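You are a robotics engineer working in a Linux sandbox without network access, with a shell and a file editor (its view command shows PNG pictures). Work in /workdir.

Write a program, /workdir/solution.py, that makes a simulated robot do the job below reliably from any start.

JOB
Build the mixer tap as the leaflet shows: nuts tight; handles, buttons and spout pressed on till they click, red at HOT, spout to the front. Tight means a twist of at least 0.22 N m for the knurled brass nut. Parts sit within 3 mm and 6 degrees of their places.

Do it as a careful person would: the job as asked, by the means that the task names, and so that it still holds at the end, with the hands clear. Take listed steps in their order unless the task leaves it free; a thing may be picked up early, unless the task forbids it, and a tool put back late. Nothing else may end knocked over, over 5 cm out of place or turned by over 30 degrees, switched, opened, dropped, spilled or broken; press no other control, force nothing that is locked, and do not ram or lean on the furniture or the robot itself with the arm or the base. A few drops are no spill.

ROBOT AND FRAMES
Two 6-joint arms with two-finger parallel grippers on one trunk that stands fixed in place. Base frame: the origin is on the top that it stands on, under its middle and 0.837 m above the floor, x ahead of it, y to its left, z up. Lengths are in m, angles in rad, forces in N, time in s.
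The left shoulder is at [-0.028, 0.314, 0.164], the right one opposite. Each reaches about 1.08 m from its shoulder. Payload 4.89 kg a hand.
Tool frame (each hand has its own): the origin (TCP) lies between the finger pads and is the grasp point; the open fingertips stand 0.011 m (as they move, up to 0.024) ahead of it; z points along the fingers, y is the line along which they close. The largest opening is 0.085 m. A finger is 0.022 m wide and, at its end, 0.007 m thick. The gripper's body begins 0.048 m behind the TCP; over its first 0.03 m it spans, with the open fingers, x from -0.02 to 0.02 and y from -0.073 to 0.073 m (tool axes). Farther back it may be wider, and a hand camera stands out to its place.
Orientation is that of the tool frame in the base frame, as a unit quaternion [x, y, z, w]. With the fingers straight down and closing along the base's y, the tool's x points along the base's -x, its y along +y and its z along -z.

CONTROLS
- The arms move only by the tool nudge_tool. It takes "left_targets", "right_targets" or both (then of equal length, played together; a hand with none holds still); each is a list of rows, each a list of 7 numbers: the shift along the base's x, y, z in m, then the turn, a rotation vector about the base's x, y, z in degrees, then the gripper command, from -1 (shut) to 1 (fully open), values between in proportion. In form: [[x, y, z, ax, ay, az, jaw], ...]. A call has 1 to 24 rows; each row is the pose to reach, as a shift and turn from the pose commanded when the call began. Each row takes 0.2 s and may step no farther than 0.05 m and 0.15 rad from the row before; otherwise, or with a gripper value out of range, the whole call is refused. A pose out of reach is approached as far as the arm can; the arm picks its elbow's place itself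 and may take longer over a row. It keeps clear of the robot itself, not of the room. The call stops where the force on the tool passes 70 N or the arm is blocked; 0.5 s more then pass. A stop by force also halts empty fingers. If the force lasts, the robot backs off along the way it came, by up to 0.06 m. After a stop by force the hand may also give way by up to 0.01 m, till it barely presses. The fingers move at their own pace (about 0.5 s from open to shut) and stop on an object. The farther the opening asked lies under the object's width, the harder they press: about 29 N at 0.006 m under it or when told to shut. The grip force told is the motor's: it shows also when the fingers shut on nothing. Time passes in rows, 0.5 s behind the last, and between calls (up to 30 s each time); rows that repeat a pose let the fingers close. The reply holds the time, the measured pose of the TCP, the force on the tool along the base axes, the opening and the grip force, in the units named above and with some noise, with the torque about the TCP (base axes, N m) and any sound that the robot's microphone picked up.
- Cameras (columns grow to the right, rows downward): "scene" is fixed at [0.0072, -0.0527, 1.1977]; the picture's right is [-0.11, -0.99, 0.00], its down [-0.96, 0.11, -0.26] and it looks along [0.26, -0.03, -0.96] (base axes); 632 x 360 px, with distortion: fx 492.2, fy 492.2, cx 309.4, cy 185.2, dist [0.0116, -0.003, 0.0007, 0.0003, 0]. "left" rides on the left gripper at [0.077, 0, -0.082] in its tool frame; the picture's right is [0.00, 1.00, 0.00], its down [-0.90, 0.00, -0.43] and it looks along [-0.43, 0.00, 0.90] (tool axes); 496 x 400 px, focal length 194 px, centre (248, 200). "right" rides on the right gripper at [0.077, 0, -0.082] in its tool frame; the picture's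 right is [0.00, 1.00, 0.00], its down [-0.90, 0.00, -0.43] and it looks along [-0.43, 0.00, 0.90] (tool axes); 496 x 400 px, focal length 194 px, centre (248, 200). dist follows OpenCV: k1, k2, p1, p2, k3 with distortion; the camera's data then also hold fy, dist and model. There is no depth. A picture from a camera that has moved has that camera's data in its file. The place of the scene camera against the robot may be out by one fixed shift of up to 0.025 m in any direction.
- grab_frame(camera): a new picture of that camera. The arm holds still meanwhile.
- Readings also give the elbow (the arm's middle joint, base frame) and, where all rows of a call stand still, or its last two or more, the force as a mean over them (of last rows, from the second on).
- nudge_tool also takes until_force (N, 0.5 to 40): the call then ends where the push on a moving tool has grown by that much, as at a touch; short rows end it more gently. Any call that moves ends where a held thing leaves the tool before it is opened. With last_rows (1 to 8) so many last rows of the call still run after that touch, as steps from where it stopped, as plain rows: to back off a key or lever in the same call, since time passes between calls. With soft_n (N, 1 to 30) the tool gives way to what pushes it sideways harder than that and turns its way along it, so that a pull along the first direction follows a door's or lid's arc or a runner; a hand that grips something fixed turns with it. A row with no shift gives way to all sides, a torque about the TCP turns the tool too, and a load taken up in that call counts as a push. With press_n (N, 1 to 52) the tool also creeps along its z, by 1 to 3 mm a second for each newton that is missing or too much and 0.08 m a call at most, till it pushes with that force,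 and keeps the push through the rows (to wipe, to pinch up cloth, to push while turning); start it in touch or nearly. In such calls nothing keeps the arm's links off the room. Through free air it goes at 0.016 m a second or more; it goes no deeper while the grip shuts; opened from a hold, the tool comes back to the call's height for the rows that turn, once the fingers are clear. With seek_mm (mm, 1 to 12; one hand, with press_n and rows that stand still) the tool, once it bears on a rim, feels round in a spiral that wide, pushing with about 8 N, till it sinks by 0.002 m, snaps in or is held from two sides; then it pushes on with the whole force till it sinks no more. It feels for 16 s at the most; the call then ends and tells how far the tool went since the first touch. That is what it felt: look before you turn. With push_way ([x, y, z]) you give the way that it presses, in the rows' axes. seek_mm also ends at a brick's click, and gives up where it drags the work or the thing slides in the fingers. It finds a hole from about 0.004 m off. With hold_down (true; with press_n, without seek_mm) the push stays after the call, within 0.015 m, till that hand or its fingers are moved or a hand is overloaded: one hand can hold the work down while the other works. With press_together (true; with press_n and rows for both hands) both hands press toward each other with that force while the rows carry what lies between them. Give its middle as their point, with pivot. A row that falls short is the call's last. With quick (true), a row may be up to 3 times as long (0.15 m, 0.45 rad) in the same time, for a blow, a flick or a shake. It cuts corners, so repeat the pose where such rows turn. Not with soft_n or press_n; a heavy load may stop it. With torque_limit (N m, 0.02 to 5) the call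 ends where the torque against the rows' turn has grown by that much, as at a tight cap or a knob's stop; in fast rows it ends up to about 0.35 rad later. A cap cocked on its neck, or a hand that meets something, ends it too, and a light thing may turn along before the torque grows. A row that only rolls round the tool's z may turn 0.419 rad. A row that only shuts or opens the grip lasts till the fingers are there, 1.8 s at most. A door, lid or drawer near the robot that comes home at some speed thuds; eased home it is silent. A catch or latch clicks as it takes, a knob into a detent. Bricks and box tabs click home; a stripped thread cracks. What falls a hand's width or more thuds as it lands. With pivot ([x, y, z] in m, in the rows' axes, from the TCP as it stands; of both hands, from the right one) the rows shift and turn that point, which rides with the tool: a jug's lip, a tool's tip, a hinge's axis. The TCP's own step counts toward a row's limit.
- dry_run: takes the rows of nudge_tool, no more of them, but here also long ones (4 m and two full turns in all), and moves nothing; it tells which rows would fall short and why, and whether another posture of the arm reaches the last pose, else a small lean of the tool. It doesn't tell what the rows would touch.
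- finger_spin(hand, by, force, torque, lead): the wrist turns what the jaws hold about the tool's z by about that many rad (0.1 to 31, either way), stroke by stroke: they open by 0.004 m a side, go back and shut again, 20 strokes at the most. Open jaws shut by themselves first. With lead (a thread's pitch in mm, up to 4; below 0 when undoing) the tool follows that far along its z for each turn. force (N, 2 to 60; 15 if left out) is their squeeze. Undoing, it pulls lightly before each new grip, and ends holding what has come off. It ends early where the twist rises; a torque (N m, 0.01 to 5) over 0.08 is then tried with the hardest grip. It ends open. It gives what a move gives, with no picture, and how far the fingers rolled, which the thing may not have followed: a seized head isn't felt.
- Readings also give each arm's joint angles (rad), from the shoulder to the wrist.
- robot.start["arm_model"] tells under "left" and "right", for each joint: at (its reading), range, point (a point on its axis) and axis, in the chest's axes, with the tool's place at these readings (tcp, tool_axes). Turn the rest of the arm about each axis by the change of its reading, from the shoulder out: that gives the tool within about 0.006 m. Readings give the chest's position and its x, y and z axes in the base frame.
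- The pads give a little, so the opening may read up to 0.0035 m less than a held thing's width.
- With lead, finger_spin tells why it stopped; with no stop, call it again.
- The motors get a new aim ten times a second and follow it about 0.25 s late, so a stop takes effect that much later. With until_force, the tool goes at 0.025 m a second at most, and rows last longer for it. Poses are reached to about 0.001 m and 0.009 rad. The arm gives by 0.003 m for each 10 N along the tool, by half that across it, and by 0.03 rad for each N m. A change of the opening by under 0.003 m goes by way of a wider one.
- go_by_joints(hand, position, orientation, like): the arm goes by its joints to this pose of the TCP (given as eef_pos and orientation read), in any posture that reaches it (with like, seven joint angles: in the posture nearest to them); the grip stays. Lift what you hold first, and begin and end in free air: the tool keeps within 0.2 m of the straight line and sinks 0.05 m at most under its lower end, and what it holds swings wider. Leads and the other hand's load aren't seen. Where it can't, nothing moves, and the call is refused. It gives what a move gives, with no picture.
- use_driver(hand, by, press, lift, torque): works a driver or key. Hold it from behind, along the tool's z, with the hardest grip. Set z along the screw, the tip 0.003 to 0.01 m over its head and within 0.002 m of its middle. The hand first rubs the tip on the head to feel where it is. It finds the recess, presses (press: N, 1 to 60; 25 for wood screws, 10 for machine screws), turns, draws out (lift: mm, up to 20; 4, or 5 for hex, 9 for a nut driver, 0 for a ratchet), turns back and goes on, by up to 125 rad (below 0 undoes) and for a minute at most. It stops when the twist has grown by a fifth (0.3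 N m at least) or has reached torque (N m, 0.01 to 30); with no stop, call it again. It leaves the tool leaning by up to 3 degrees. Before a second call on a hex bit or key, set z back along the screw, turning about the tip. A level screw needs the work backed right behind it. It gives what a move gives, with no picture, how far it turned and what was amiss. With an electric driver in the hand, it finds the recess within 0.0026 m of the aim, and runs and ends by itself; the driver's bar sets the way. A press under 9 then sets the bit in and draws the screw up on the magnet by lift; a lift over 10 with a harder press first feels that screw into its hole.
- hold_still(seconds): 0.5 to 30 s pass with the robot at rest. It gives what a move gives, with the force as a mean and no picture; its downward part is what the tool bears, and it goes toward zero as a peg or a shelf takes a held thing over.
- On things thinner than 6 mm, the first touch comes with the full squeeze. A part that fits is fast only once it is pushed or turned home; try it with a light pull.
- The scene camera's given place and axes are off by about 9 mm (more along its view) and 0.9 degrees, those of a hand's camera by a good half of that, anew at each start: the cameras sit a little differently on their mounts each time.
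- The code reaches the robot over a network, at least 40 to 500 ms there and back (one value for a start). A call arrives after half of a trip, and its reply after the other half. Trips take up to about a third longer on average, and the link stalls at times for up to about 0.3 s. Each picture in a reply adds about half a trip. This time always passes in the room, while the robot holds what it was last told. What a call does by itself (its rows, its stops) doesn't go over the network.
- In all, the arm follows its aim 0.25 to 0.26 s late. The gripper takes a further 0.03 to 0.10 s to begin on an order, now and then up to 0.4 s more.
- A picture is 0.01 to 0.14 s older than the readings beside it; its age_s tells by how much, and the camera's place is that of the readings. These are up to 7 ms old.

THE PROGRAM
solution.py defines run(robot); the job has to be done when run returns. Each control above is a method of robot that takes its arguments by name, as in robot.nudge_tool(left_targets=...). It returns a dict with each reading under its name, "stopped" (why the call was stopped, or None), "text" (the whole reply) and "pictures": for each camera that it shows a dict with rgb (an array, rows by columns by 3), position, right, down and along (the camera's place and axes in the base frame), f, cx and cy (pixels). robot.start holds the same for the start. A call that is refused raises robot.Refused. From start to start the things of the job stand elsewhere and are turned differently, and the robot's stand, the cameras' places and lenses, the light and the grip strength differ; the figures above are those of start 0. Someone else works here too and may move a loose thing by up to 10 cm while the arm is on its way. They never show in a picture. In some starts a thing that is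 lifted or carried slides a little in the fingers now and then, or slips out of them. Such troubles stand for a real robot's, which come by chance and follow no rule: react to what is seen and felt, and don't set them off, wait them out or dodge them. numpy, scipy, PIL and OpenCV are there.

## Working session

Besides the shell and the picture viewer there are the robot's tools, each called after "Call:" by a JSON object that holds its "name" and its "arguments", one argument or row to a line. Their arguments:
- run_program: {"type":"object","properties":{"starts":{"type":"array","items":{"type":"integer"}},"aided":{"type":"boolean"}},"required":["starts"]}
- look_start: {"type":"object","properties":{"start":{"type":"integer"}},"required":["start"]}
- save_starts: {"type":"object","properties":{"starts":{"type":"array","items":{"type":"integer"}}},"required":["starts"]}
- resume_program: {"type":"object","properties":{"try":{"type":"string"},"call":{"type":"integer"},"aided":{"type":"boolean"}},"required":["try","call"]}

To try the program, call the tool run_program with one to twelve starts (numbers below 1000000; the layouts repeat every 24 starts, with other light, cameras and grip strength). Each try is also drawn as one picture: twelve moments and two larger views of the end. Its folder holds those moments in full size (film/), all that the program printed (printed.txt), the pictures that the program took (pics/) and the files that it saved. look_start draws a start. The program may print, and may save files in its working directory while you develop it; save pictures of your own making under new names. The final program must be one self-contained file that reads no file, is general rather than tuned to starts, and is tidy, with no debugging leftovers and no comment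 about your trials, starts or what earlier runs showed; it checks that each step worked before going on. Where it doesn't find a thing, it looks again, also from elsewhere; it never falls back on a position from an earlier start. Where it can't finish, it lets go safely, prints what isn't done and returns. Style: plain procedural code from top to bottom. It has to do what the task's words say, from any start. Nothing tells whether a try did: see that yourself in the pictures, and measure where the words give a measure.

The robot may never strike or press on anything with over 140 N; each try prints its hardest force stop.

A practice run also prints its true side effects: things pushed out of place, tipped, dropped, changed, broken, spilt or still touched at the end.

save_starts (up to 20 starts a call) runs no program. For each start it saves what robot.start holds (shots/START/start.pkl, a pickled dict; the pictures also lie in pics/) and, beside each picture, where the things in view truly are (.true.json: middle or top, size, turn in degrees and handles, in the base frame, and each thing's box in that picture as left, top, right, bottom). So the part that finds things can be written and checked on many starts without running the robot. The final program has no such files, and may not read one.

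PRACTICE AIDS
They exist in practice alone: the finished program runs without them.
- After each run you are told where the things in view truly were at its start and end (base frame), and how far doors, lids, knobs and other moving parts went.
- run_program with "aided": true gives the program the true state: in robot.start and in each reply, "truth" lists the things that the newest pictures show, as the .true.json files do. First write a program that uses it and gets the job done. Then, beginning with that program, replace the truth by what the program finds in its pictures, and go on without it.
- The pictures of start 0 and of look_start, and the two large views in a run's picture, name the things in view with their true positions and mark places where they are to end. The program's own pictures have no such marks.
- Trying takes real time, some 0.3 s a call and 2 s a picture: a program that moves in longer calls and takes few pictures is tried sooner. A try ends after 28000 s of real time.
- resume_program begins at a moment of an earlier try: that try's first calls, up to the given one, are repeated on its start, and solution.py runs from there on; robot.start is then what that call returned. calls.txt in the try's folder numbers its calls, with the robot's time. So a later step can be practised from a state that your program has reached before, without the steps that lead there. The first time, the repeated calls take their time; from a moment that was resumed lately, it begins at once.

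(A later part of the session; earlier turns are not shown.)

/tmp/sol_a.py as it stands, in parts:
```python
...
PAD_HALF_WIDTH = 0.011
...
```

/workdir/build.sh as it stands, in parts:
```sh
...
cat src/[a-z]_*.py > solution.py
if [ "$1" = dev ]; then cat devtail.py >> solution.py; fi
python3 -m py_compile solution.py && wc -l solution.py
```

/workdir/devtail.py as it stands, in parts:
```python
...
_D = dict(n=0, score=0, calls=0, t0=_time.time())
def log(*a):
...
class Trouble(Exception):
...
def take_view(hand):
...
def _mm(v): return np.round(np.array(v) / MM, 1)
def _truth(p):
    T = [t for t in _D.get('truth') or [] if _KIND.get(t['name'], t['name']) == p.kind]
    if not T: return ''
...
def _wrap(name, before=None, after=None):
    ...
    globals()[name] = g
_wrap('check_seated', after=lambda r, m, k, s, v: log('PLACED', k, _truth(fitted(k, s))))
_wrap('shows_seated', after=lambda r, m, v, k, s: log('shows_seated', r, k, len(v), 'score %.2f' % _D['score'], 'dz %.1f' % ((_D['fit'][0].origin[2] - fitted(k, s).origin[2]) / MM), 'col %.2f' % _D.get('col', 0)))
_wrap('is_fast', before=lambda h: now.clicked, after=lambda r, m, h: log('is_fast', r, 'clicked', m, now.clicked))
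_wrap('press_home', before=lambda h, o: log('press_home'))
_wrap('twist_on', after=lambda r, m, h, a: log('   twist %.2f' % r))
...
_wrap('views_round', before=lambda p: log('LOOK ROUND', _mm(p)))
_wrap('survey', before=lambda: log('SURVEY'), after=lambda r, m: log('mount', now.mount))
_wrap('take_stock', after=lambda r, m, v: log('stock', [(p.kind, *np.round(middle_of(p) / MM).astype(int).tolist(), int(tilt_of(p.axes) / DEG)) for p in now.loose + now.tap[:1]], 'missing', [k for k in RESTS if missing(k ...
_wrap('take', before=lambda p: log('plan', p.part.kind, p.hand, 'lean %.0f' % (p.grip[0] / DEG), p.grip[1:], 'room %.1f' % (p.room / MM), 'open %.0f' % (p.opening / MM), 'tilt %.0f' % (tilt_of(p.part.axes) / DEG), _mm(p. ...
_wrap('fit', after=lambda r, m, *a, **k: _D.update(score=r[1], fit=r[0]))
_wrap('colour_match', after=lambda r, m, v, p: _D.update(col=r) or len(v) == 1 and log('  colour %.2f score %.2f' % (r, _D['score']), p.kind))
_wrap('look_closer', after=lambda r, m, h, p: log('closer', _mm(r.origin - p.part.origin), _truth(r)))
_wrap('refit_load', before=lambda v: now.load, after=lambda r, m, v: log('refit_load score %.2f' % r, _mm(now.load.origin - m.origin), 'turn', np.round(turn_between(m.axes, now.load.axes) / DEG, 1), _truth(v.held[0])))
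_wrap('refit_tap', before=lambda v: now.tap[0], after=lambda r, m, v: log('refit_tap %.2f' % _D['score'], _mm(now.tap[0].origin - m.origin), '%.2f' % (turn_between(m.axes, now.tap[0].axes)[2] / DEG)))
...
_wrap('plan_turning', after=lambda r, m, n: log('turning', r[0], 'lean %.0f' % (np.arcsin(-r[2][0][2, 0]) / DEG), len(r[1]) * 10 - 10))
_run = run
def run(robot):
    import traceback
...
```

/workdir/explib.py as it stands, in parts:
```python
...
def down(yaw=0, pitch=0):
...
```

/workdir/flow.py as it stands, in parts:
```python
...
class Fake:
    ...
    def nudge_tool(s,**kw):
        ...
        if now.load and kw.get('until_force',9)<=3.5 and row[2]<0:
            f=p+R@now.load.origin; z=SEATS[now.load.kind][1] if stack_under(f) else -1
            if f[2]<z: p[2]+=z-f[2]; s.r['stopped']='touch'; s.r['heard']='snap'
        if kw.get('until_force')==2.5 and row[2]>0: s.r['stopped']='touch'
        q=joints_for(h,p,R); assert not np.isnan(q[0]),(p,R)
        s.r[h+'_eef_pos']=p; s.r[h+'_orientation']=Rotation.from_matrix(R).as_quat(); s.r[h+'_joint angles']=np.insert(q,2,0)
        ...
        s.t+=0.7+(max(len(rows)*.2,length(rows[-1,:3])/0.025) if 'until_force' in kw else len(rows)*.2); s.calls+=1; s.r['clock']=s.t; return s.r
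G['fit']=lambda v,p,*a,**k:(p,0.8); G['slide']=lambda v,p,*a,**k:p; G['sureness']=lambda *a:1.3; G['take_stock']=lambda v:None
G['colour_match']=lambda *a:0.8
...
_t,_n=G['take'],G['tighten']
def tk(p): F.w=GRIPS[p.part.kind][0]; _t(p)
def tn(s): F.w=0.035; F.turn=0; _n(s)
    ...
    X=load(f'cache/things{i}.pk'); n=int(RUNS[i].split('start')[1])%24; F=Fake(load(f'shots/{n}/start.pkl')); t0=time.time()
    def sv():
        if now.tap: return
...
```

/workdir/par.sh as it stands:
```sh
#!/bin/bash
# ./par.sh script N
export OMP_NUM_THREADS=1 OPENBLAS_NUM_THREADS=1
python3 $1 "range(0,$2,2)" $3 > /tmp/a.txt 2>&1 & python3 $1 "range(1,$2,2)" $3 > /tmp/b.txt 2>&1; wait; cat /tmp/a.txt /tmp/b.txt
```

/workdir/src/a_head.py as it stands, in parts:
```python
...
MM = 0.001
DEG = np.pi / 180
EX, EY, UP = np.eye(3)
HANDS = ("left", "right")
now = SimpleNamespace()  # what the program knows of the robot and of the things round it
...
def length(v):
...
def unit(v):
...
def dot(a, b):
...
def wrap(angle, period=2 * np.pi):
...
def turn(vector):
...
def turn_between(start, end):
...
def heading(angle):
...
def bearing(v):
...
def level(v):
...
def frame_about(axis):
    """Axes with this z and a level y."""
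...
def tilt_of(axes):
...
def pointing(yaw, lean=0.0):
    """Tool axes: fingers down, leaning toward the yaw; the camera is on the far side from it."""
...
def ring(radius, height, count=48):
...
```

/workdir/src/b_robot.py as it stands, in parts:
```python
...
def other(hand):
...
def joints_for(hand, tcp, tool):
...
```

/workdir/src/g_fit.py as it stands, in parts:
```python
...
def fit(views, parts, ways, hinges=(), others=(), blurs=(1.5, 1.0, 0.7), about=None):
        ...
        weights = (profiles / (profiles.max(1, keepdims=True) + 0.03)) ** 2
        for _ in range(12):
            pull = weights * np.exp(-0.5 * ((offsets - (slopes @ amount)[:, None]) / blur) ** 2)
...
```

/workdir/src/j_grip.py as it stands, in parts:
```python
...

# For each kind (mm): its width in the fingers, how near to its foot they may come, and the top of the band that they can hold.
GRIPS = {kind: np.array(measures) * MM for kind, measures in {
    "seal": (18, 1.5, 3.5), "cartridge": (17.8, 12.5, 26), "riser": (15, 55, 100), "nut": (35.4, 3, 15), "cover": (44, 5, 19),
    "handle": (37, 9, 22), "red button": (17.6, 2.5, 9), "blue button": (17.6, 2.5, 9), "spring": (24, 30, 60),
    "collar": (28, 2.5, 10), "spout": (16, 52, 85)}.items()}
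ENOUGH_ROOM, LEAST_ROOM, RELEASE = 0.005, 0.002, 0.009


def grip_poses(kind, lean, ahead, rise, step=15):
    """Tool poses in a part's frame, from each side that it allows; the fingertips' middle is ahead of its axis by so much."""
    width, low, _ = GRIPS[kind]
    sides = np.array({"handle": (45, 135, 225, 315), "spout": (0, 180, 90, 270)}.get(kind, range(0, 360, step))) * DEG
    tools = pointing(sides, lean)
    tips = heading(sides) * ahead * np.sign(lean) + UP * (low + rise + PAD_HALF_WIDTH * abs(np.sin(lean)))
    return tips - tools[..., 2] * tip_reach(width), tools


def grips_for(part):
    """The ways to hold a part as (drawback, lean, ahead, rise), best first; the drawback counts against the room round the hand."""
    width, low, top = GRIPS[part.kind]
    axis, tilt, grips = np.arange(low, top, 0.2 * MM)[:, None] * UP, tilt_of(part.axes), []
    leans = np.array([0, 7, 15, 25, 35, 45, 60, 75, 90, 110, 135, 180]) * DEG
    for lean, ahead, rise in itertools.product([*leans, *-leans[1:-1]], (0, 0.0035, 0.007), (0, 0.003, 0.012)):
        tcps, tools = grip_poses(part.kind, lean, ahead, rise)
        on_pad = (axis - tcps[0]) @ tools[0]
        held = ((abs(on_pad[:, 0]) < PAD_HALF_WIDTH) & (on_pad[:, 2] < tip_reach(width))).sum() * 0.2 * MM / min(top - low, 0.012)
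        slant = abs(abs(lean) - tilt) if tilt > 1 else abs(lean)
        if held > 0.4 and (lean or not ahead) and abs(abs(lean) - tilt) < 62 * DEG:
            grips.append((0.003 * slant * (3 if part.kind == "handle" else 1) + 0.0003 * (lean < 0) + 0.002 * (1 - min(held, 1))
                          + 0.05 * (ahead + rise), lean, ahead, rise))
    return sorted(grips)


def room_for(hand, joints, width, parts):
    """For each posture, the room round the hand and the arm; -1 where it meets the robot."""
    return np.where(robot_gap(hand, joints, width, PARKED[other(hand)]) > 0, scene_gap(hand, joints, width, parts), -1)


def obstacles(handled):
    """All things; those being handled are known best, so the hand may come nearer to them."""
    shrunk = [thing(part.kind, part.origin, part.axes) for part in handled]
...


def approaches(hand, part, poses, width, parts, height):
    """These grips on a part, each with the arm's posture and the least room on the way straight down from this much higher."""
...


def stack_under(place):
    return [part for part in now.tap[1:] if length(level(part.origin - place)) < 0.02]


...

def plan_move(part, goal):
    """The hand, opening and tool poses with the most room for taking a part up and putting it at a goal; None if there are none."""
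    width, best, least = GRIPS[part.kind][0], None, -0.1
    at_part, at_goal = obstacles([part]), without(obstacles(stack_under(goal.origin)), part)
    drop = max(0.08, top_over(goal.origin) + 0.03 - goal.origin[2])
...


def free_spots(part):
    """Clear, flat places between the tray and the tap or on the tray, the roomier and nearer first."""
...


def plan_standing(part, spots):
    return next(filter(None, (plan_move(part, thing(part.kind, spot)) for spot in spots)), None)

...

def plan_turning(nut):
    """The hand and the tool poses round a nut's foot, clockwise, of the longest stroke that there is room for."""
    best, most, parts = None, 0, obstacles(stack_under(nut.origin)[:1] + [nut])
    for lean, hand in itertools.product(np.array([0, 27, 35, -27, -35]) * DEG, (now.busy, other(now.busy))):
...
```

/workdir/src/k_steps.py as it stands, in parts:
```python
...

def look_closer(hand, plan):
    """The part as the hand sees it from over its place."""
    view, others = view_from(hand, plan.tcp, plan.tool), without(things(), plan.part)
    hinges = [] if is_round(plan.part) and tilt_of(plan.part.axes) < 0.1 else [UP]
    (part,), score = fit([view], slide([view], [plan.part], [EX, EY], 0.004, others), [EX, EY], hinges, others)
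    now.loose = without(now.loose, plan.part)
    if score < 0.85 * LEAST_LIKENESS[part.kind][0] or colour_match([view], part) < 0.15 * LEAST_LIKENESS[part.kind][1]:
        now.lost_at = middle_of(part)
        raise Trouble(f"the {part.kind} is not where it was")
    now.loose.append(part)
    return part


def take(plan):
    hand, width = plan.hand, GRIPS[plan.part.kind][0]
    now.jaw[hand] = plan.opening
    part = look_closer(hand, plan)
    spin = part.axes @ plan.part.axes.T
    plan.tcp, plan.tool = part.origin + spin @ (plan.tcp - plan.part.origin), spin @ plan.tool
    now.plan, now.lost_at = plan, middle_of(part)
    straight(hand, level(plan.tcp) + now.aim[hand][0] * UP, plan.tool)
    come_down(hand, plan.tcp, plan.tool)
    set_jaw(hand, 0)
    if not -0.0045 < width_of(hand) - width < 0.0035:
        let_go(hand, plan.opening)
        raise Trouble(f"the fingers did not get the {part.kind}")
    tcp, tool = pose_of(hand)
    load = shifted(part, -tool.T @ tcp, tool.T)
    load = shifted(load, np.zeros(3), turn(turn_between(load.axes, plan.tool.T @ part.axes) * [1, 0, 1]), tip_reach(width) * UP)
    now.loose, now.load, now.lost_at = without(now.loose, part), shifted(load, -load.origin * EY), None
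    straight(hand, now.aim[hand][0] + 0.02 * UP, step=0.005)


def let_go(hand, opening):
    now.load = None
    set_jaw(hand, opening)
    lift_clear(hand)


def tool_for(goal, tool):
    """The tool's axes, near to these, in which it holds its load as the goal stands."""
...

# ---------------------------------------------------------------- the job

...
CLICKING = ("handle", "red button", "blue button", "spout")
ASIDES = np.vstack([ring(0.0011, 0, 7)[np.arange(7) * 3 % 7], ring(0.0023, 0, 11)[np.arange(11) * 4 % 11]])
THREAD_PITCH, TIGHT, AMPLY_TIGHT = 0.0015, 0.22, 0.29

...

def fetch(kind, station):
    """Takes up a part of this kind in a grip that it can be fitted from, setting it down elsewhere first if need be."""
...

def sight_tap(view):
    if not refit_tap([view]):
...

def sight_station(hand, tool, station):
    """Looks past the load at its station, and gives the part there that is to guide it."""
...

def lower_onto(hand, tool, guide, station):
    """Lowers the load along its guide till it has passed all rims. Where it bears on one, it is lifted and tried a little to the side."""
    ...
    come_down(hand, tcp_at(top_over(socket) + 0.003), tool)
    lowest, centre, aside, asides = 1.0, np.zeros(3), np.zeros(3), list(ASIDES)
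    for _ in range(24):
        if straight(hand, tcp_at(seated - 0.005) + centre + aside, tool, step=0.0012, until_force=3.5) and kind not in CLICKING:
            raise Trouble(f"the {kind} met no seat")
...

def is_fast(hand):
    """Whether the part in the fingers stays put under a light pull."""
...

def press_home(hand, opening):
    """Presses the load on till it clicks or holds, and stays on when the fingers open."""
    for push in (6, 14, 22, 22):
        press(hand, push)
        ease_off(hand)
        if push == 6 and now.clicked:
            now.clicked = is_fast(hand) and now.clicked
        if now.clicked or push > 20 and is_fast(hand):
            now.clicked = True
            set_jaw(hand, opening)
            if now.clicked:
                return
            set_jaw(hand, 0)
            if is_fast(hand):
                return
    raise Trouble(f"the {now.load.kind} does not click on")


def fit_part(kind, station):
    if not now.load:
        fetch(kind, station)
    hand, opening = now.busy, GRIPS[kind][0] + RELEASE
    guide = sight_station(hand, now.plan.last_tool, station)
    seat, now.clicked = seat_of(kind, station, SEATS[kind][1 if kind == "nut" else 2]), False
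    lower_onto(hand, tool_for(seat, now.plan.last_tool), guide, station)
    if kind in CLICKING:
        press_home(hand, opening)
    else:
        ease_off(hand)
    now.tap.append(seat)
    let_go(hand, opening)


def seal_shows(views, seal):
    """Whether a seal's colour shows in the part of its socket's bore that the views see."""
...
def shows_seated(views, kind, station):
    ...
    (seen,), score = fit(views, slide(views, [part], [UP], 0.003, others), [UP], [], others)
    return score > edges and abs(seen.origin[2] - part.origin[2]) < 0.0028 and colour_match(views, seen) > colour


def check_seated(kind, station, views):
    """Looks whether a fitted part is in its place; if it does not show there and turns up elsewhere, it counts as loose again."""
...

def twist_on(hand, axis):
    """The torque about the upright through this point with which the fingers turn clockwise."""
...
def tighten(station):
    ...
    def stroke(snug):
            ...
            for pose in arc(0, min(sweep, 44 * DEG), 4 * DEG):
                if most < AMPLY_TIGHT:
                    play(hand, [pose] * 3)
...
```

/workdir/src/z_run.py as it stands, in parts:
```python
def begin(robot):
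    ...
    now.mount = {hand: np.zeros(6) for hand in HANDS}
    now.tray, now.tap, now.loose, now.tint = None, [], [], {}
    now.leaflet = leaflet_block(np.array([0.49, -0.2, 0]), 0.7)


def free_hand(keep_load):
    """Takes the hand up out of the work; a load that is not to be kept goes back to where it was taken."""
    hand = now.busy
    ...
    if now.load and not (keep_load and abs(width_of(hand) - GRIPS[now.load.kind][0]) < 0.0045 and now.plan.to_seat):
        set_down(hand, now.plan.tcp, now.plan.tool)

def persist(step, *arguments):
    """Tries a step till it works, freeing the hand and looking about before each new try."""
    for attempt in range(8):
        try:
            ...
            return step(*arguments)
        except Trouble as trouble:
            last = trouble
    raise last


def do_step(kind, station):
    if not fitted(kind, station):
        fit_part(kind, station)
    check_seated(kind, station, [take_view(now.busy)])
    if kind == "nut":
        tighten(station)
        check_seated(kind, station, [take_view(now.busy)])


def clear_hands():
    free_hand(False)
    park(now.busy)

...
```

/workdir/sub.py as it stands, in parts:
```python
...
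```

```bash
cd /workdir && cat > /tmp/ed2.py <<'EOF'
from sub import *
f='src/j_grip.py'
cut(f,'# For each kind (mm): its width','def room_for','''# For each kind (mm): its width in the fingers, how near to its foot they may come, and the top of the band that they can hold.
GRIPS = {kind: np.array(measures) * MM for kind, measures in {
    "seal": (18, 1.5, 3.5), "cartridge": (17.8, 12.5, 26), "riser": (15, 55, 100), "nut": (35.4, 3, 15), "cover": (44, 5, 19),
    "handle": (37, 9, 22), "hub": (18, 0, 9), "red button": (17.6, 2.5, 9), "blue button": (17.6, 2.5, 9), "spring": (24, 30, 60),
    "collar": (28, 2.5, 10), "spout": (16, 52, 85)}.items()}
ENOUGH_ROOM, LEAST_ROOM, RELEASE, MOST_LEAN = 0.005, 0.002, 0.009, 62 * DEG
# The tilts (degrees) at which a part may be let go, with their drawbacks: it stands, drops onto its foot, or lies ready to be stood up.
LAYINGS = {"cartridge": [(0, 0)], "riser": [(0, 0)], "spring": [(0, 0)], "spout": [], "handle": [(0, 0), (16, 0.001), (62, 0.01), (78, 0.011)]}
SQUAT_LAYINGS = [(0, 0), (15, 0.0005), (32, 0.0015), (78, 0.01), (93, 0.011)]


def hold_for(part):
    """What the fingers take hold of: the part, or the hub of a handle that lies upside down."""
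    return "hub" if part.kind == "handle" and tilt_of(part.axes) > 100 * DEG else part.kind


def grip_poses(hold, lean, ahead, rise, step=15):
    """Tool poses in a part's frame, from each side that it allows; the fingertips' middle is ahead of its axis by so much."""
    width, low, _ = GRIPS[hold]
    between_arms = range(45, 360, 90)
    sides = np.array({"handle": between_arms, "hub": between_arms, "spout": (0, 180, 90, 270)}.get(hold, range(0, 360, step))) * DEG
    tools = pointing(sides, lean)
    tips = heading(sides) * ahead * np.sign(lean) + UP * (low + rise + PAD_HALF_WIDTH * abs(np.sin(lean)))
    return tips - tools[..., 2] * tip_reach(width), tools


def grips_for(part, deep=False):
    """The ways to hold a part as (drawback, lean, ahead, rise), best first; if deep, also those that reach past its foot.

    The drawback counts against the room round the hand.
    """
    width, low, top = GRIPS[hold_for(part)]
    axis, tilt, grips = np.arange(low, top, 0.2 * MM)[:, None] * UP, tilt_of(part.axes), []
    leans = np.array([0, 7, 15, 25, 35, 45, 60, 75, 90, 105, 120, 135, 180]) * DEG
    for lean, ahead, rise in itertools.product([*leans, *-leans[1:-1]], np.array([0, 3.5, 7] + [-3.5] * deep) * MM,
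                                               np.array([0, 3, 12] + [-3, -6, -9] * deep) * MM):
        tcps, tools = grip_poses(hold_for(part), lean, ahead, rise)
        on_pad = (axis - tcps[0]) @ tools[0]
        held = ((abs(on_pad[:, 0]) < PAD_HALF_WIDTH) & (on_pad[:, 2] < tip_reach(width))).sum() * 0.2 * MM / min(top - low, 0.012)
        slant = abs(abs(lean) - tilt)
        if held > 0.4 and (lean or not ahead) and slant < MOST_LEAN:
            awkward = 0.003 * slant ** (2 if tilt > 1 else 1) + 0.006 * abs(lean) * (hold_for(part) == "handle") + 0.0003 * (lean < 0)
            grips.append((awkward + 0.003 * (1 - min(held, 1)) + 0.05 * (abs(ahead) + abs(rise)), lean, ahead, rise))
    return sorted(grips)


''')
cut(f,'def approaches','def stack_under','''def approaches(hand, part, poses, width, parts, height=0.08):
    """These grips on a part, each with the arm's posture and the least room on the way straight down from this much higher."""
    axes = frame_about(part.axes[:, 2]) if is_round(part) else part.axes
    tcps, tools, rises = part.origin + poses[0] @ axes.T, axes @ poses[1], np.array([0, 0.01, 0.025, *np.linspace(0.045, height, 3)])
    joints = joints_for(hand, tcps[:, None] + rises[:, None] * UP, np.repeat(tools[:, None], len(rises), 1))
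    fair = (abs(np.diff(joints, axis=1)) < 0.6).all((1, 2)) & (tools[:, 2, 2] < -0.45)
    rooms = np.where(fair & (abs(tools[:, 2, 1]) < (0.18 if is_round(part) else 0.55)), 2 * ENOUGH_ROOM, -1.0)
    for k in range(len(rises)):
        clear = rooms > LEAST_ROOM
        if clear.any():
            rooms[clear] = np.minimum(rooms[clear], room_for(hand, joints[clear, k], width, parts))
    return SimpleNamespace(tcps=tcps, tools=tools, rolls=np.nan_to_num(joints[:, 0, 5]), joints=np.nan_to_num(joints[:, 0]),
                           rooms=np.where(rooms > LEAST_ROOM, rooms, -1))


''')
cut(f,'def plan_move','def free_spots','''def holds(part, deep=False):
    """Each way to hold a part with each hand and opening, as (drawback, hand, opening, grip)."""
    width = GRIPS[hold_for(part)][0]
    return [(drawback + 0.0005 * (hand != now.busy) + 0.0015 * (spare < 0.01), hand, width + spare, tuple(grip))
            for drawback, *grip in grips_for(part, deep) for hand in (now.busy, other(now.busy)) for spare in (0.014, 0.008)]


def ways_to_take(part, hand, opening, grip):
    """The approaches to a part in this grip; the room counts for less where one like it has failed."""
    ways = approaches(hand, part, grip_poses(hold_for(part), *grip), opening, obstacles([part]))
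    for tcp, tool in now.failed:
        alike = (length(ways.tcps - tcp) < 0.012) & (dot(ways.tools, tool).sum(1) > 2.8)
        ways.rooms[alike] = np.minimum(ways.rooms[alike], ENOUGH_ROOM) - 0.004
    return ways


def ways_to_seat(hand, poses, seat):
    drop = max(0.08, top_over(seat.origin) + 0.03 - seat.origin[2])
    return approaches(hand, shifted(seat, 0.002 * UP), poses, GRIPS[seat.kind][0] + RELEASE, obstacles(stack_under(seat.origin)), drop)


def plan_fitting(part, seat):
    """The hand, opening and tool poses with the most room for taking a part up and putting it on its seat; None if there are none."""
    best, least, loose_parts = None, -0.1, now.loose
    for drawback, hand, opening, grip in holds(part):
        if ENOUGH_ROOM - drawback <= least or abs(grip[0]) > MOST_LEAN:
            continue
        takes = ways_to_take(part, hand, opening, grip)
        if takes.rooms.max() - drawback <= least:
            continue
        puts = ways_to_seat(hand, grip_poses(part.kind, *grip), seat, without(things(), part))
        rooms = np.minimum(takes.rooms[:, None], puts.rooms)
        if part.kind == "spout":
            rooms = np.where(np.eye(4), rooms - [0, 0.0005, 0.003, 0.003], -1)
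        rolls = abs(takes.rolls[:, None] - puts.rolls) + abs(takes.rolls[:, None] - joints_of(hand)[5])
        merits = 5 * np.minimum(rooms, ENOUGH_ROOM) + takes.rooms[:, None] + puts.rooms - 0.0005 * rolls
        i, j = np.unravel_index(merits.argmax(), merits.shape)
        if min(rooms[i, j], ENOUGH_ROOM) - drawback > least:
            least = min(rooms[i, j], ENOUGH_ROOM) - drawback
            best = SimpleNamespace(part=part, hand=hand, opening=opening, grip=grip, merit=least, tcp=takes.tcps[i], tool=takes.tools[i],
                                   last_tool=puts.tools[j], to_seat=True)
    return best


'''.replace(', loose_parts = None, -0.1, now.loose',' = None, -0.1').replace('def ways_to_seat(hand, poses, seat):','def ways_to_seat(hand, poses, seat, parts):').replace('obstacles(stack_under(seat.origin)), drop','obstacles(parts, stack_under(seat.origin)), drop').replace('obstacles([part])','obstacles(things(), [part])'))
cut(f,'def obstacles','def approaches','''def obstacles(parts, handled):
    """These things; those being handled are known best, so the hand may come nearer to them."""
    shrunk = [thing(part.kind, part.origin, part.axes) for part in handled]
    for part in shrunk:
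        part.shape = SimpleNamespace(**{**vars(part.shape), "balls": part.shape.balls - [0, 0, 0, 0.003]})
    return [part for part in parts if not any(part is each for each in handled)] + shrunk


''')
sub(f,'obstacles(stack_under(nut.origin)[:1] + [nut])','obstacles(things(), stack_under(nut.origin)[:1] + [nut])')
cut(f,'def plan_standing','def plan_turning','''def ways_to_lay(hand, load, width, lean, spot, parts):
    """The approaches, one for each heading, that put a load's middle on a spot with the tool at this lean; and how far it then drops."""
    tools, balls = pointing(np.arange(24) * 15 * DEG, lean), balls_of([load])
    bottom, tips = (balls[:, :3] @ tools[0, 2] - balls[:, 3]).min(), (hand_corners(width) @ tools[0, 2]).min()
    height = -min(bottom, tips - 0.002)
    ways = approaches(hand, thing(load.kind, spot), (height * UP - level(tools @ middle_of(load)), tools), width + 0.014, parts)
    cramped = ball_gap(carried(ways.tcps, tools, balls[:, :3]), balls[:, 3], balls_near(parts, spot[None], 0.12)) < 0.008
    ways.rooms[cramped], ways.drop = -1, height + bottom
    return ways


def room_to_stand_up(lying, spot, parts):
    """For parts that lie on a spot with their tops toward these headings, whether a hand can come at them from that side."""
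    tools = pointing(lying, -50 * DEG)
    poses = 0.012 * UP - tools[..., 2] * 0.024, tools
    return np.any([approaches(hand, thing("seal", spot), poses, 0.05, parts).rooms > 0 for hand in HANDS], 0)


def plan_relay(part):
    """A move that stands an awkward part on a free spot, or else lays it there so that it can be stood up next; None if there is none."""
    tilt, spots, parts, width = tilt_of(part.axes), free_spots(part), without(things(), part), GRIPS[hold_for(part)][0]
    layings = [(end * DEG, cost) for end, cost in LAYINGS.get(part.kind, SQUAT_LAYINGS) if end == 0 or end * DEG < tilt - 0.25 * (end > 45)]
    layings += [(tilt, 0.02)] * bool(tilt > 0.7)
    options = [(drawback + cost + 0.003 * (abs(grip[0]) - end) ** 2, np.copysign(1, grip[0]) * (abs(grip[0]) - end), end, hand, opening, grip)
               for drawback, hand, opening, grip in holds(part, part.shape.height < 0.04) for end, cost in layings]
    best, least, known = None, -0.1, {}
    for drawback, lean, end, hand, opening, grip in sorted(options):
        if ENOUGH_ROOM - drawback <= least or abs(lean) > MOST_LEAN:
            continue
        if (hand, opening, grip) not in known:
            known[hand, opening, grip] = ways_to_take(part, hand, opening, grip)
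        takes = known[hand, opening, grip]
        i = (takes.rooms - 0.0002 * abs(takes.rolls - joints_of(hand)[5])).argmax()
        load = shifted(part, -takes.tools[i].T @ takes.tcps[i], takes.tools[i].T)
        for spot in spots:
            if min(takes.rooms[i], ENOUGH_ROOM) - drawback > least:
                puts = ways_to_lay(hand, load, width, lean, spot, parts)
                if 0.7 < end < 2 and part.kind != "spout" and puts.rooms.max() > 0:
                    puts.rooms[~room_to_stand_up(bearing(puts.tools @ load.axes[:, 2]), spot, parts)] = -1
                j = (puts.rooms - 0.0005 * abs(puts.rolls - takes.rolls[i])).argmax()
                merit = min(takes.rooms[i], puts.rooms[j], ENOUGH_ROOM) - drawback - 0.2 * puts.drop
                if merit > least:
                    least, best = merit + 0.0005, SimpleNamespace(part=part, hand=hand, opening=opening, grip=grip, to_seat=False,
                                                                  tcp=takes.tcps[i], tool=takes.tools[i], last_tcp=puts.tcps[j], last_tool=puts.tools[j])
    return best


''')
f='src/k_steps.py'
cut(f,'def look_closer','# ---------------------------------------------------------------- the job','''def look_closer(hand, plan):
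    """The part as the hand sees it from over its place."""
    view, others, flat = view_from(hand, plan.tcp, plan.tool), without(things(), plan.part), abs(plan.part.axes[2, 2]) > 0.995
    hinges = [] if is_round(plan.part) and flat else [UP]
    guesses = [plan.part] + [upended(plan.part)] * bool(flat and rests_upended(plan.part))
    fits = [fit([view], slide([view], [guess], [EX, EY], 0.004, others), [EX, EY], hinges, others) for guess in guesses]
    mistaken = fits[-1][1] > fits[0][1] + 0.025
    (part,), score = fits[-1 if mistaken else 0]
    now.loose = without(now.loose, plan.part)
    if score < 0.85 * LEAST_LIKENESS[part.kind][0] or colour_match([view], part) < 0.15 * LEAST_LIKENESS[part.kind][1]:
        now.lost_at, now.mirages = middle_of(part), now.mirages + [plan.part]
        raise Trouble(f"the {part.kind} is not where it was")
    now.loose.append(part)
    if mistaken:
        raise Trouble(f"the {part.kind} lies the other way up")
    return part


def take(plan):
    hand, hold = plan.hand, hold_for(plan.part)
    width, now.jaw[hand] = GRIPS[hold][0], plan.opening
    now.failed.append((plan.tcp, plan.tool))
    part = look_closer(hand, plan)
    spin = part.axes @ plan.part.axes.T
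    plan.tcp, plan.tool = part.origin + spin @ (plan.tcp - plan.part.origin), spin @ plan.tool
    now.plan, now.lost_at, plan.part = plan, middle_of(part), part
    straight(hand, level(plan.tcp) + now.aim[hand][0] * UP, plan.tool)
    come_down(hand, plan.tcp, plan.tool)
    set_jaw(hand, 0)
    if not -0.0045 < width_of(hand) - width < (0.0095 if hold == "handle" and not plan.to_seat else 0.0035):
        let_go(hand, max(plan.opening, width_of(hand) + RELEASE))
        raise Trouble(f"the fingers did not get the {part.kind}")
    tcp, tool = pose_of(hand)
    load = shifted(part, -tool.T @ tcp, tool.T)
    load = shifted(load, np.zeros(3), turn(turn_between(load.axes, plan.tool.T @ part.axes) * [1, 0, 1]), tip_reach(width) * UP)
    now.loose, now.load, now.lost_at = without(now.loose, part), shifted(load, -load.origin * EY), None
    now.failed.pop()
    straight(hand, now.aim[hand][0] + 0.02 * UP, step=0.005)


def let_go(hand, opening):
    now.load = None
    set_jaw(hand, opening)
    lift_clear(hand)


def tool_for(goal, tool):
    """The tool's axes, near to these, in which it holds its load as the goal stands."""
    tool = Rotation.align_vectors(goal.axes[None, :, 2], (tool @ now.load.axes)[None, :, 2])[0].as_matrix() @ tool
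    if not is_round(goal):
        x = goal.axes.T @ tool @ now.load.axes[:, 0]
        tool = turn(-goal.axes[:, 2] * wrap(bearing(x), np.pi / 2)) @ tool
    return tool


def refit_load(view):
    """Follows the held part where the view clearly shows that it has slid down or swung in the fingers. Tells whether it has."""
    (held,), view.held = view.held, []
    pads, hinge, (_, low, top) = view.tcp + 0.018 * view.tool[:, 2], view.tool[:, 1], GRIPS[held.kind]
    if held.kind == "spout":
        (held,), _ = fit([view], slide([view], [held], [UP], 0.003), [UP], [hinge, held.axes[:, 2]], about=pads)
    choices = [(fit([view], [held], [], blurs=(0.7,))[1] + 0.11, held)]
    for swing, drop in itertools.product(np.arange(-42, 43, 14) * DEG, np.arange(0, min(top - low, 0.021), 0.005)):
        if held.kind != "seal" and (not swing or drop < 0.006):
            guess = shifted(held, -drop * UP, turn(hinge * swing), pads)
            (part,), score = fit([view], slide([view], [guess], [UP], 0.003), [UP], [hinge] * bool(swing), about=pads)
            if length(part.origin - held.origin) > 0.0022 or length(turn_between(part.axes, held.axes)) > 0.1:
                choices.append((score - 0.1 * bool(swing), part))
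    view.held = [max(choices, key=lambda choice: choice[0])[1]]
    now.load = shifted(view.held[0], -view.tool.T @ view.tcp, view.tool.T)
    return view.held[0] is not held


def set_down(hand, tcp, tool):
    """Lowers the load toward this pose till it touches, and lets go."""
    go(hand, tcp, tool)
    if straight(hand, tcp + 0.008 * UP, step=0.004, until_force=3):
        straight(hand, tcp - 0.008 * UP, step=0.0012, until_force=2.5)
    ease_off(hand)
    part = held_part(hand)
    now.loose.append(part)
    now.lost_at = middle_of(part)
    let_go(hand, width_of(hand) + 0.014)


def put_aside(hand):
    """Stands the load on a free spot, as nearly upright as the arm can; failing that, and a spout, it goes back to where it was taken."""
    upright = np.arctan2(-now.load.axes[0, 2], -now.load.axes[2, 2])
    spots = free_spots(held_part(hand)) if now.load.kind != "spout" and abs(upright) < np.pi / 2 else []
    for share, spot in itertools.product((1, 0.5, 0), spots):
        ways = ways_to_lay(hand, now.load, width_of(hand), share * upright, spot, things())
        best = (ways.rooms - 0.0005 * abs(ways.rolls - joints_of(hand)[5])).argmax()
        if ways.rooms[best] > 0:
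            return set_down(hand, ways.tcps[best], ways.tools[best])
    tool = tool_for(now.plan.part, now.plan.tool)
    set_down(hand, now.plan.part.origin - tool @ now.load.origin, tool)


def look_for_lost():
    """Looks at the place where something has moved or gone, if there is one."""
    place, now.lost_at = now.lost_at, None
    if place is not None:
        look_again(place, views_round(place))


''')
sub(f,'ASIDES = np.vstack([ring(0.0011, 0, 7)[np.arange(7) * 3 % 7], ring(0.0023, 0, 11)[np.arange(11) * 4 % 11]])',
 'ASIDES = np.vstack([ring(radius * MM, 0, count)[np.arange(count) * 4 % count] for radius, count in ((1.1, 7), (2.3, 11), (3.7, 13))])')
sub(f,'THREAD_PITCH, TIGHT, AMPLY_TIGHT = 0.0015, 0.22, 0.29','THREAD_PITCH, TIGHT, AMPLY_TIGHT, TIGHTEST = 0.0015, 0.22, 0.29, 0.34')
sub(f,'if most < AMPLY_TIGHT:','if most < TIGHTEST:')
cut(f,'def fetch','def sight_tap','''def views_of_station(station):
    place = level(now.tap[station].origin)
    return views_round(place + top_over(place) * UP)


def perched(views, kind, station):
    """A part that the views show on its station, seated or hanging higher up; None if they show none."""
    heights = np.arange(SEATS[kind][2], top_over(level(now.tap[station].origin)) + 0.004, 0.005)
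    found = [measure(views, seat_of(kind, station, height), now.tap) for height in heights]
    found = [(sureness(views, part, score), part) for part, score in found if part.origin[2] > 0.04 and not overlap(part, now.tap)]
    sure, part = max(found, key=lambda pair: pair[0], default=(0, None))
    return part if sure > 0.9 else None


def look_on_station(kind, station):
    """Looks whether a part that is nowhere else has fallen onto its station."""
    views, seat = views_of_station(station), seat_of(kind, station, SEATS[kind][2])
    if views and kind == "seal":
        now.tap += [seat] * bool(seal_shows(views, seat))
    elif views:
        now.loose += filter(None, [perched(views, kind, station)])


def plan_next(kind, station):
    """The next move for a part of this kind: to its seat if one can go there, else to a free spot. One that lies on the tap goes first."""
    parts = [part for part in loose(kind) if on_slab(now.tap[0], middle_of(part))] or loose(kind)
    seat = seat_of(kind, station, SEATS[kind][1])
    plans = [plan_fitting(part, seat) for part in parts if tilt_of(part.axes) < 4 * DEG or kind == "spout"]
    best = max(filter(None, plans), key=lambda plan: plan.merit, default=None)
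    return best or next(filter(None, map(plan_relay, sorted(parts, key=lambda part: tilt_of(part.axes)))), None)


def fetch(kind, station):
    """Takes up a part of this kind in a grip that it can be fitted from, setting it down elsewhere first if need be."""
    for _ in range(6):
        if not loose(kind):
            survey()
        plan = plan_next(kind, station)
        if not plan:
            break
        take(plan)
        if plan.to_seat:
            return
        set_down(plan.hand, plan.last_tcp, plan.last_tool)
        look_for_lost()
    now.loose, now.mirages = [part for part in now.loose if part.kind != kind], []
    raise Trouble(f"no {kind} can be got hold of")


''')
cut(f,'def sight_station','def lower_onto','''def sight_station(hand, seat, station):
    """Looks past the load at its station, and gives the part there that is to guide it."""
    tool, place = now.plan.last_tool, now.tap[station].origin
    foot = level(place) + (top_over(place) + 0.02) * UP - 0.03 * unit(level(tool[:, 0]))
    view = view_from(hand, foot - tool @ now.load.origin, tool)
    if refit_load(view):
        tool = seat.axes.T @ tool_for(seat, tool)
        if ways_to_seat(hand, (-(tool @ now.load.origin)[None], tool[None]), seat, things()).rooms[0] < 0:
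            now.plan.to_seat = False
            raise Trouble(f"the {seat.kind} has shifted too far in the fingers")
    sight_tap(view)
    return guide_at(view, station)


''')
sub(f,'list(ASIDES)\n    for _ in range(24):','list(ASIDES)\n    for _ in range(36 if kind == "spout" else 22):')
sub(f,'tcp_at(seated - 0.005) + centre','tcp_at(seated - (0.005 if kind in CLICKING else 0.009)) + centre')
cut(f,'def is_fast','def seal_shows','''def press_home(hand, opening):
    """Presses the load on till it clicks and stays so when the fingers open; where it sticks, it is gripped anew."""
    kind = now.load.kind
    for push in (10, 15, 21, 12, 18, 24):
        press(hand, push)
        if not now.clicked or kind != "handle":  # fingers that open from that width draw back, and pull unless the push stays on
            ease_off(hand)
        if now.clicked or push > 20:
            was_clicked = now.clicked
            set_jaw(hand, opening)
            if now.clicked:
                return
            straight(hand, now.aim[hand][0] + (GIVE * push if was_clicked else 0.002) * UP)
            set_jaw(hand, 0)
    raise Trouble(f"the {kind} does not click on")


def fit_part(kind, station):
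    if not now.load:
        fetch(kind, station)
    hand, opening = now.busy, GRIPS[kind][0] + RELEASE
    guide = sight_station(hand, seat_of(kind, station, SEATS[kind][1]), station)
    seat, now.clicked = seat_of(kind, station, SEATS[kind][1 if kind == "nut" else 2]), False
    lower_onto(hand, tool_for(seat, now.plan.last_tool), guide, station)
    if kind in CLICKING:
        press_home(hand, opening)
    else:
        ease_off(hand)
    now.tap.append(seat)
    let_go(hand, opening)


''')
sub(f,'< 0.0028 and colour_match','< (0.004 if kind == "nut" else 0.0028) and colour_match')
cut(f,'def check_seated','def twist_on','''def check_seated(kind, station):
    """Looks whether a fitted part is in its place; if it does not show there and turns up elsewhere, it counts as loose again."""
    if shows_seated([take_view(now.busy)], kind, station):
        return
    views = views_of_station(station)
    if not views or shows_seated(views, kind, station):
        return
    part, wanting = fitted(kind, station), missing(kind)
    now.tap = without(now.tap, part)
    seen = kind != "seal" and perched(views, kind, station)
    if not seen:
        look_again(part.origin, views)
    elif length(seen.origin - part.origin) > 0.004 or tilt_of(seen.axes) > 7 * DEG:
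        now.loose.append(seen)
    if missing(kind) <= wanting:
        raise Trouble(f"the {kind} has not stayed in its place")
    print(f"The {kind} {STATION_NAMES[station]} was felt to seat, but does not show well.")
    now.tap.append(seat_of(kind, station, part.origin[2]))


''')
f='src/z_run.py'
sub(f,'''    now.tray, now.tap, now.loose, now.tint = None, [], [], {}
''','''    now.tray, now.tap, now.loose, now.tint = None, [], [], {}
    now.failed, now.mirages, now.chance = [], [], np.random.default_rng(0)
''')
sub(f,'a load that is not to be kept goes back to where it was taken','a load that is not to be kept is put aside')
sub(f,'set_down(hand, now.plan.tcp, now.plan.tool)','put_aside(hand)')
sub(f,'range(8)','range(12)')
sub(f,'except Trouble as trouble:\n            last = trouble\n    raise last','except (Trouble, ArithmeticError, LookupError, ValueError, cv2.error) as trouble:\n            last = trouble\n    raise Trouble(last)')
cut(f,'def do_step','def clear_hands','''def do_step(kind, station):
    if not fitted(kind, station) and missing(kind) and not now.load:
        look_on_station(kind, station)
    if not fitted(kind, station):
        fit_part(kind, station)
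    check_seated(kind, station)
    if kind == "nut":
        tighten(station)
        check_seated(kind, station)


''')
EOF
python3 /tmp/ed2.py && python3 - <<'EOF'
from sub import *
f='devtail.py'
sub(f,"lambda r, m, k, s, v: log('PLACED'","lambda r, m, k, s: log('PLACED'")
cut(f,"_wrap('is_fast'","_wrap('press_home'","")
sub(f,"_wrap('survey', before=lambda: log('SURVEY'), after=lambda r, m: log('mount', now.mount))","_wrap('survey', before=lambda *a: log('SURVEY'), after=lambda r, m, *a: log('surveyed'))")
cut(f,"_wrap('take_stock'","_wrap('fit',","""def _brief(p): return (p.kind, *np.round(middle_of(p) / MM).astype(int).tolist(), int(tilt_of(p.axes) / DEG))
_wrap('find_parts', after=lambda r, m, v, k, c, w: len(now.loose) + len(now.tap) > 21 - c and log('found', len(v), [('%.2f' % s, *_brief(p), _truth(p, v)) for s, p in r[:3]]))
_wrap('take_stock', after=lambda r, m, v, b, p=None: log('stock', [_brief(p) for p in now.loose + now.tap[:1]], 'missing', [k for k in RESTS if missing(k)]) or p is not None and now.loose and log('nearest', *[(_brief(q), _truth(q, v)) for q in [min(now.loose, key=lambda q: length(level(middle_of(q) - p)))]]))
_wrap('take', before=lambda p: log('plan', p.part.kind, p.hand, 'lean %.0f' % (p.grip[0] / DEG), _mm(p.grip[1:]), 'open %.0f' % (p.opening / MM), 'tilt %.0f' % (tilt_of(p.part.axes) / DEG), _mm(p.part.origin), 'world %.0f' % (np.arcsin(-p.tool[2, 0]) / DEG), '%.0f' % (np.arcsin(-p.last_tool[2, 0]) / DEG), 'seat' if p.to_seat else ('RELAY', _mm(p.last_tcp))), after=lambda r, m, p: log('load', _mm(now.load.origin), now.load.axes[:, 2], 'w %.1f' % (width_of(p.hand) / MM)))
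_wrap('perched', after=lambda r, m, v, k, s: log('PERCHED', r and (_brief(r), _truth(r, v))))
_wrap('put_aside', before=lambda h: log('PUT ASIDE'))
_wrap('refit_tray', before=lambda v: now.tray, after=lambda r, m, v: (not r or m is not now.tray) and log('TRAY', r, _mm(now.tray.origin - m.origin)))
""")
sub(f,"log('refit_load score %.2f' % r,","log('refit_load', r,")
sub(f,"def _truth(p):\n    T = [t for t in _D.get('truth') or []","def _truth(p, views=None):\n    T = [t for t in (sum((v.truth or [] for v in views), []) if views else _D.get('truth')) or []")
sub(f,"_run = run\n","""_look_again = look_again
def _guard(name):
    f = globals()[name]
    def g(*a):
        import traceback
        try: return f(*a)
        except (ArithmeticError, LookupError, ValueError, cv2.error): log('Error CAUGHT', traceback.format_exc()); raise
    globals()[name] = g
for _n in ('do_step', 'free_hand', 'look_for_lost', 'survey'): _guard(_n)
_run = run
""")
sub('flow.py',"G['take_stock']=lambda v:None","G['look_again']=lambda *a:None")
sub('flow.py',"def sv():","def sv(*a):")
sub('flow.py',"F.w=GRIPS[p.part.kind][0]","F.w=GRIPS[hold_for(p.part)][0]")
sub('flow.py',"        if kw.get('until_force')==2.5 and row[2]>0: s.r['stopped']='touch'\n","")
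sub('flow.py',"z=SEATS[now.load.kind][1] if stack_under(f) else -1\n            if f[2]<z: p[2]+=z-f[2]; s.r['stopped']='touch'; s.r['heard']='snap'","z=SEATS[now.load.kind][1] if stack_under(f) else float(ground_height(f))\n            if f[2]<z: p[2]+=z-f[2]; s.r['stopped']='touch'; s.r['heard']='snap'")
EOF
./build.sh dev && time ./par.sh flow.py 4
```

```text
1967 solution.py
The tap is built.
0 0 sim 1107 calls 570 cpu 55 18 [] 
CRASH
2 1 sim 924 calls 484 cpu 56 15 []                   ~~~~~~~^~~~~~
TypeError: can't multiply sequence by non-int of type 'numpy.bool'


The tap is built.
1 7 sim 1048 calls 557 cpu 53 18 [] 
The tap is built.
3 2 sim 1057 calls 553 cpu 70 18 [] 
real	2m4.874s
user	3m50.834s
sys	0m3.295s
```

```bash
cd /workdir && python3 - <<'EOF'
from sub import *
sub('src/j_grip.py','holds(part, part.shape.height < 0.04)','holds(part, bool(part.shape.height < 0.04))')
sub('src/k_steps.py','''    print(f"The {kind} {STATION_NAMES[station]} was felt to seat, but does not show well.")
''','''    if not seen:
        print(f"The {kind} {STATION_NAMES[station]} was felt to seat, but does not show well.")
''')
EOF
cat > mc.py <<'EOF'
# Monte Carlo of dropped parts: can the planner get each to its seat?   ./par.sh mc.py N [kinds]
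from rest import *
RUNS=sorted(glob.glob('runs/02[56]_*'))
def scene(n,step=None):
    rng=np.random.default_rng(n); i=rng.integers(len(RUNS)); X=load(f'cache/things{i}.pk')
    class R: start=load(f"shots/{int(RUNS[i].split('start')[1])%24}/start.pkl")
    begin(R); now.leaflet=X[-1]; P=[thing(*x) for x in X[:-1]]; now.tray,now.tap,now.loose=P[0],P[1:5],P[5:]
    k=rng.integers(len(STEPS)) if step is None else step[rng.integers(len(step))]
    for kind,st in STEPS[:k]:
        if loose(kind): now.loose=without(now.loose,loose(kind)[rng.integers(len(loose(kind)))])
        now.tap.append(seat_of(kind,st,SEATS[kind][2]))
    kind,st=STEPS[k]
    if not loose(kind): return
    src=loose(kind)[0]; now.loose=[p for p in without(now.loose,src)]; others=loose(kind)
    for _ in range(200):
        tilt=RESTS[kind][rng.integers(len(RESTS[kind]))][0]
        if kind=='spout' and tilt==0 or tilt in(20,25) or kind=='seal' and tilt: continue
        p=resting(kind,tilt*DEG,rng.uniform(0,7)); at=level(src.origin+(now.tap[st].origin-src.origin)*rng.uniform(0,1)**1.5+rng.normal(0,0.025,3))
        p=shifted(p,at-level(middle_of(p))); b=balls_of([p]); g=ground_height(b[:,:3])
        if g.min()!=g.max(): continue
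        p=shifted(p,g[0]*UP); b=balls_of([p]); ob=balls_of([q for q in things()]); ob=ob[ob[:,2]>g[0]+0.001]
        if not overlap(p,things()) and ball_gap(b[None,:,:3],b[:,3],ob)[0]>0.002 and room_gap(b[:,:3]).min()>0: return i,kind,st,p,others
def solve(kind,st,p,others):
    out=[]
    for _ in range(4):
        now.loose.append(p); seat=seat_of(kind,st,SEATS[kind][1])
        plan=(plan_fitting(p,seat) if tilt_of(p.axes)<4*DEG or kind=='spout' else None) or plan_relay(p)
        if not plan and 'plan_raking' in globals():
            r=plan_raking(p)
            if r: now.loose=without(now.loose,p); p=shifted(p,r.shift); out.append('rake'); continue
        if not plan: return out+['FAIL']
        if plan.to_seat: return out+['seat %d'%(plan.grip[0]/DEG)]
        now.loose=without(now.loose,p); q=shifted(shifted(p,-plan.tool.T@plan.tcp,plan.tool.T),plan.last_tcp,plan.last_tool); t=tilt_of(q.axes)/DEG
        out.append('%d(%d>%d)'%(round(t),np.arcsin(-plan.tool[2,0])/DEG,np.arcsin(-plan.last_tool[2,0])/DEG))
        m=level(middle_of(q))
        if kind!='spout' and t<120 and abs(t-tilt_of(p.axes)/DEG)>1 or t<1:
            t=0 if t<40 else 49.5 if kind=='handle' else 90
            p=resting(kind,t*DEG,bearing(q.axes[:,2])+np.pi/2); p=shifted(p,m-level(middle_of(p))+ground_height(m)*UP)
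        else:
            b=balls_of([q]); p=shifted(q,(ground_height(m)-(b[:,2]-b[:,3]).min())*UP)
    return out+['LOOP']
if __name__=='__main__':
  step=[k for k,s in enumerate(STEPS) if s[0].split()[-1] in sys.argv[2].split(',')] if len(sys.argv)>2 else None
  for n in eval(sys.argv[1]):
    S=scene(n,step)
    if not S: continue
    i,kind,st,p,others=S; t0=time.time(); where='plate' if on_slab(now.tap[0],middle_of(p)) else 'tray' if on_slab(now.tray,middle_of(p)) else 'top'
    print(kind.split()[-1],round(tilt_of(p.axes)/DEG),where,n,*solve(kind,st,p,others),'%ds'%(time.time()-t0),flush=True)
EOF
time timeout 560 ./par.sh mc.py 70 | sort -k1,1 -k2,2n | awk '{printf "%s | ", $0} NR%3==0{print ""}'
```

```text
button 0 top 42 seat 0 0s | button 0 tray 5 seat 0 0s | button 90 top 50 32(0>58) seat 0 7s | 
button 90 tray 40 32(-14>42) seat 0 4s | button 90 tray 47 FAIL 6s | button 180 top 14 93(-45>41) 32(-14>42) seat 0 16s | 
button 180 top 55 93(-45>41) 32(-14>42) seat 0 20s | button 180 tray 21 93(-45>41) 32(-14>42) seat 0 14s | button 180 tray 56 93(-45>41) 32(-14>42) seat 0 15s | 
cartridge 0 top 30 seat 0 0s | cartridge 0 tray 12 seat 14 1s | cartridge 78 top 54 0(-32>45) seat 0 1s | 
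cartridge 78 tray 36 0(-32>45) seat 0 0s | cartridge 101 top 2 101(3>4) 0(-55>45) seat 0 3s | collar 0 top 4 seat 14 0s | 
collar 90 top 31 32(-14>42) seat 0 2s | collar 90 top 46 32(-29>27) seat 0 0s | collar 90 top 51 32(-29>27) seat 0 1s | 
collar 90 top 64 32(-14>42) seat 0 2s | collar 90 tray 66 32(-14>42) seat 0 0s | cover 0 top 59 seat 7 0s | 
cover 0 top 63 seat 0 0s | cover 105 top 1 32(-29>42) seat 0 0s | cover 105 top 6 32(-29>42) seat 0 0s | 
cover 105 top 69 32(-29>42) seat 0 1s | cover 105 tray 39 32(-29>42) seat 7 2s | cover 180 top 16 93(-45>41) 32(-29>27) seat 0 1s | 
cover 180 top 45 93(-59>26) 32(-29>27) seat 0 22s | cover 180 tray 62 93(-45>41) 32(-29>27) seat 0 1s | handle 0 top 0 seat 0 0s | 
handle 0 top 27 seat 0 0s | handle 0 tray 15 seat 0 0s | handle 0 tray 7 seat 0 0s | 
handle 50 top 43 0(-42>7) seat 0 0s | handle 50 tray 23 FAIL 6s | handle 50 tray 52 0(-14>35) seat 0 3s | 
handle 154 top 57 78(-34>41) 0(-49>0) seat 0 2s | handle 154 tray 37 78(-34>41) 0(-49>0) seat 0 1s | nut 0 plate 18 seat 14 2s | 
nut 0 top 22 seat 0 0s | nut 0 tray 26 seat 25 2s | nut 90 top 35 32(-29>27) seat 0 1s | 
nut 180 top 19 93(-45>41) 32(-29>27) seat 0 4s | nut 180 top 33 93(-45>41) 32(-29>27) seat 0 5s | nut 180 top 48 93(-45>41) 32(-29>27) seat 0 6s | 
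nut 180 top 61 93(-45>41) 32(-29>27) seat 0 4s | nut 180 top 67 93(-45>41) 32(-29>27) seat 0 5s | nut 180 top 68 93(-44>41) 32(-29>27) seat 25 26s | 
nut 180 tray 38 180(0>0) 93(-60>26) 32(-29>27) seat 25 77s | nut 180 tray 49 93(-45>41) 32(-29>27) seat 0 6s | riser 0 top 60 seat 0 0s | 
riser 0 tray 20 seat 0 0s | riser 0 tray 24 seat 0 0s | riser 0 tray 8 seat 0 0s | 
riser 93 top 58 0(-47>45) seat 0 0s | seal 0 plate 32 seat 7 1s | seal 0 plate 65 seat 0 0s | 
seal 0 top 11 seat 0 0s | seal 0 top 3 seat 0 0s | seal 0 top 34 seat 0 0s | 
seal 0 top 53 seat 7 0s | seal 0 tray 25 seat 0 0s | seal 0 tray 29 seat 0 1s | 
seal 0 tray 44 seat 0 0s | spout 90 top 41 90(15>15) 90(15>15) 90(15>15) 90(15>15) LOOP 16s | spring 0 top 28 seat 0 0s | 
spring 0 tray 13 seat 0 0s | spring 0 tray 17 seat 0 0s | spring 90 top 9 0(-29>59) seat 0 1s | 
real	3m6.764s
user	5m13.827s
sys	0m2.151s
```

```bash
cd /workdir && cat > t54.py <<'EOF'
from mc import *
for n in range(6):
    S=scene(n,[17])
    if not S: continue
    i,kind,st,p,others=S; now.loose.append(p); seat=seat_of(kind,st,SEATS[kind][1]); print(n,'body',round(bearing(now.tap[0].axes[:,0])/DEG),p.origin,p.axes[:,2])
    for d,hand,op,grip in holds(p):
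        if abs(grip[0])<MOST_LEAN and grip[1:]==(0,0) and op>0.028 and abs(grip[0])>0.7:
            print('  ',hand,round(grip[0]/DEG),ways_to_take(p,hand,op,grip).rooms*1000,ways_to_seat(hand,grip_poses(kind,*grip),seat,without(things(),p)).rooms*1000)
    if n>1: break
EOF
python3 t54.py | sed 's/-1000\.  */x /g; s/  */ /g'
```

```text
0 body -171 [ 0.3 -0.07 0.01] [ 0.01 -1. 0. ]
 left 60 [x x 7.49 x ] [ 10. x x -1000.]
 right 60 [x x 7.49 x ] [ 10. 10. 10. -1000.]
 left -60 [x x x 7.49] [x 10. x -1000.]
 right -60 [x x x 7.49] [ 10. 10. x 10.]
 left 45 [x x 6.83 x ] [ 10. 10. 10. -1000.]
 right 45 [x x x -1000.] [ 10. 10. 10. -1000.]
 left -45 [x x x 6.83] [ 10. 10. x 10.]
 right -45 [x x x -1000.] [ 10. 10. x 10.]
1 body -34 [ 0.27 -0. 0.01] [ 0.98 -0.19 0. ]
 left 60 [x x x -1000.] [ 10. 10. x -1000.]
 right 60 [x x x -1000.] [x 10. x 10.]
 left -60 [x x x -1000.] [x 10. 10. -1000.]
 right -60 [x x x -1000.] [x x 10. -1000.]
 left 45 [x x x -1000.] [ 10. 10. 10. -1000.]
 right 45 [x x x -1000.] [x 10. 10. 10.]
 left -45 [x x x -1000.] [x 10. 10. -1000.]
 right -45 [x x x -1000.] [x x 10. -1000.]
2 body -171 [ 0.43 -0.39 0.02] [-0.95 0.3 0. ]
 left 60 [x x 2.32 x ] [ 10. x x -1000.]
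 right 60 [x x x -1000.] [ 10. 10. 10. -1000.]
 left -60 [x x x 2.32] [x 10. x -1000.]
 right -60 [x x x -1000.] [ 10. 10. x 10.]
 left 45 [x x x -1000.] [ 10. 10. 10. -1000.]
 right 45 [x x x -1000.] [ 10. 10. 10. -1000.]
 left -45 [x x x -1000.] [ 10. 10. x 10.]
 right -45 [x x x -1000.] [ 10. 10. x 10.]
```

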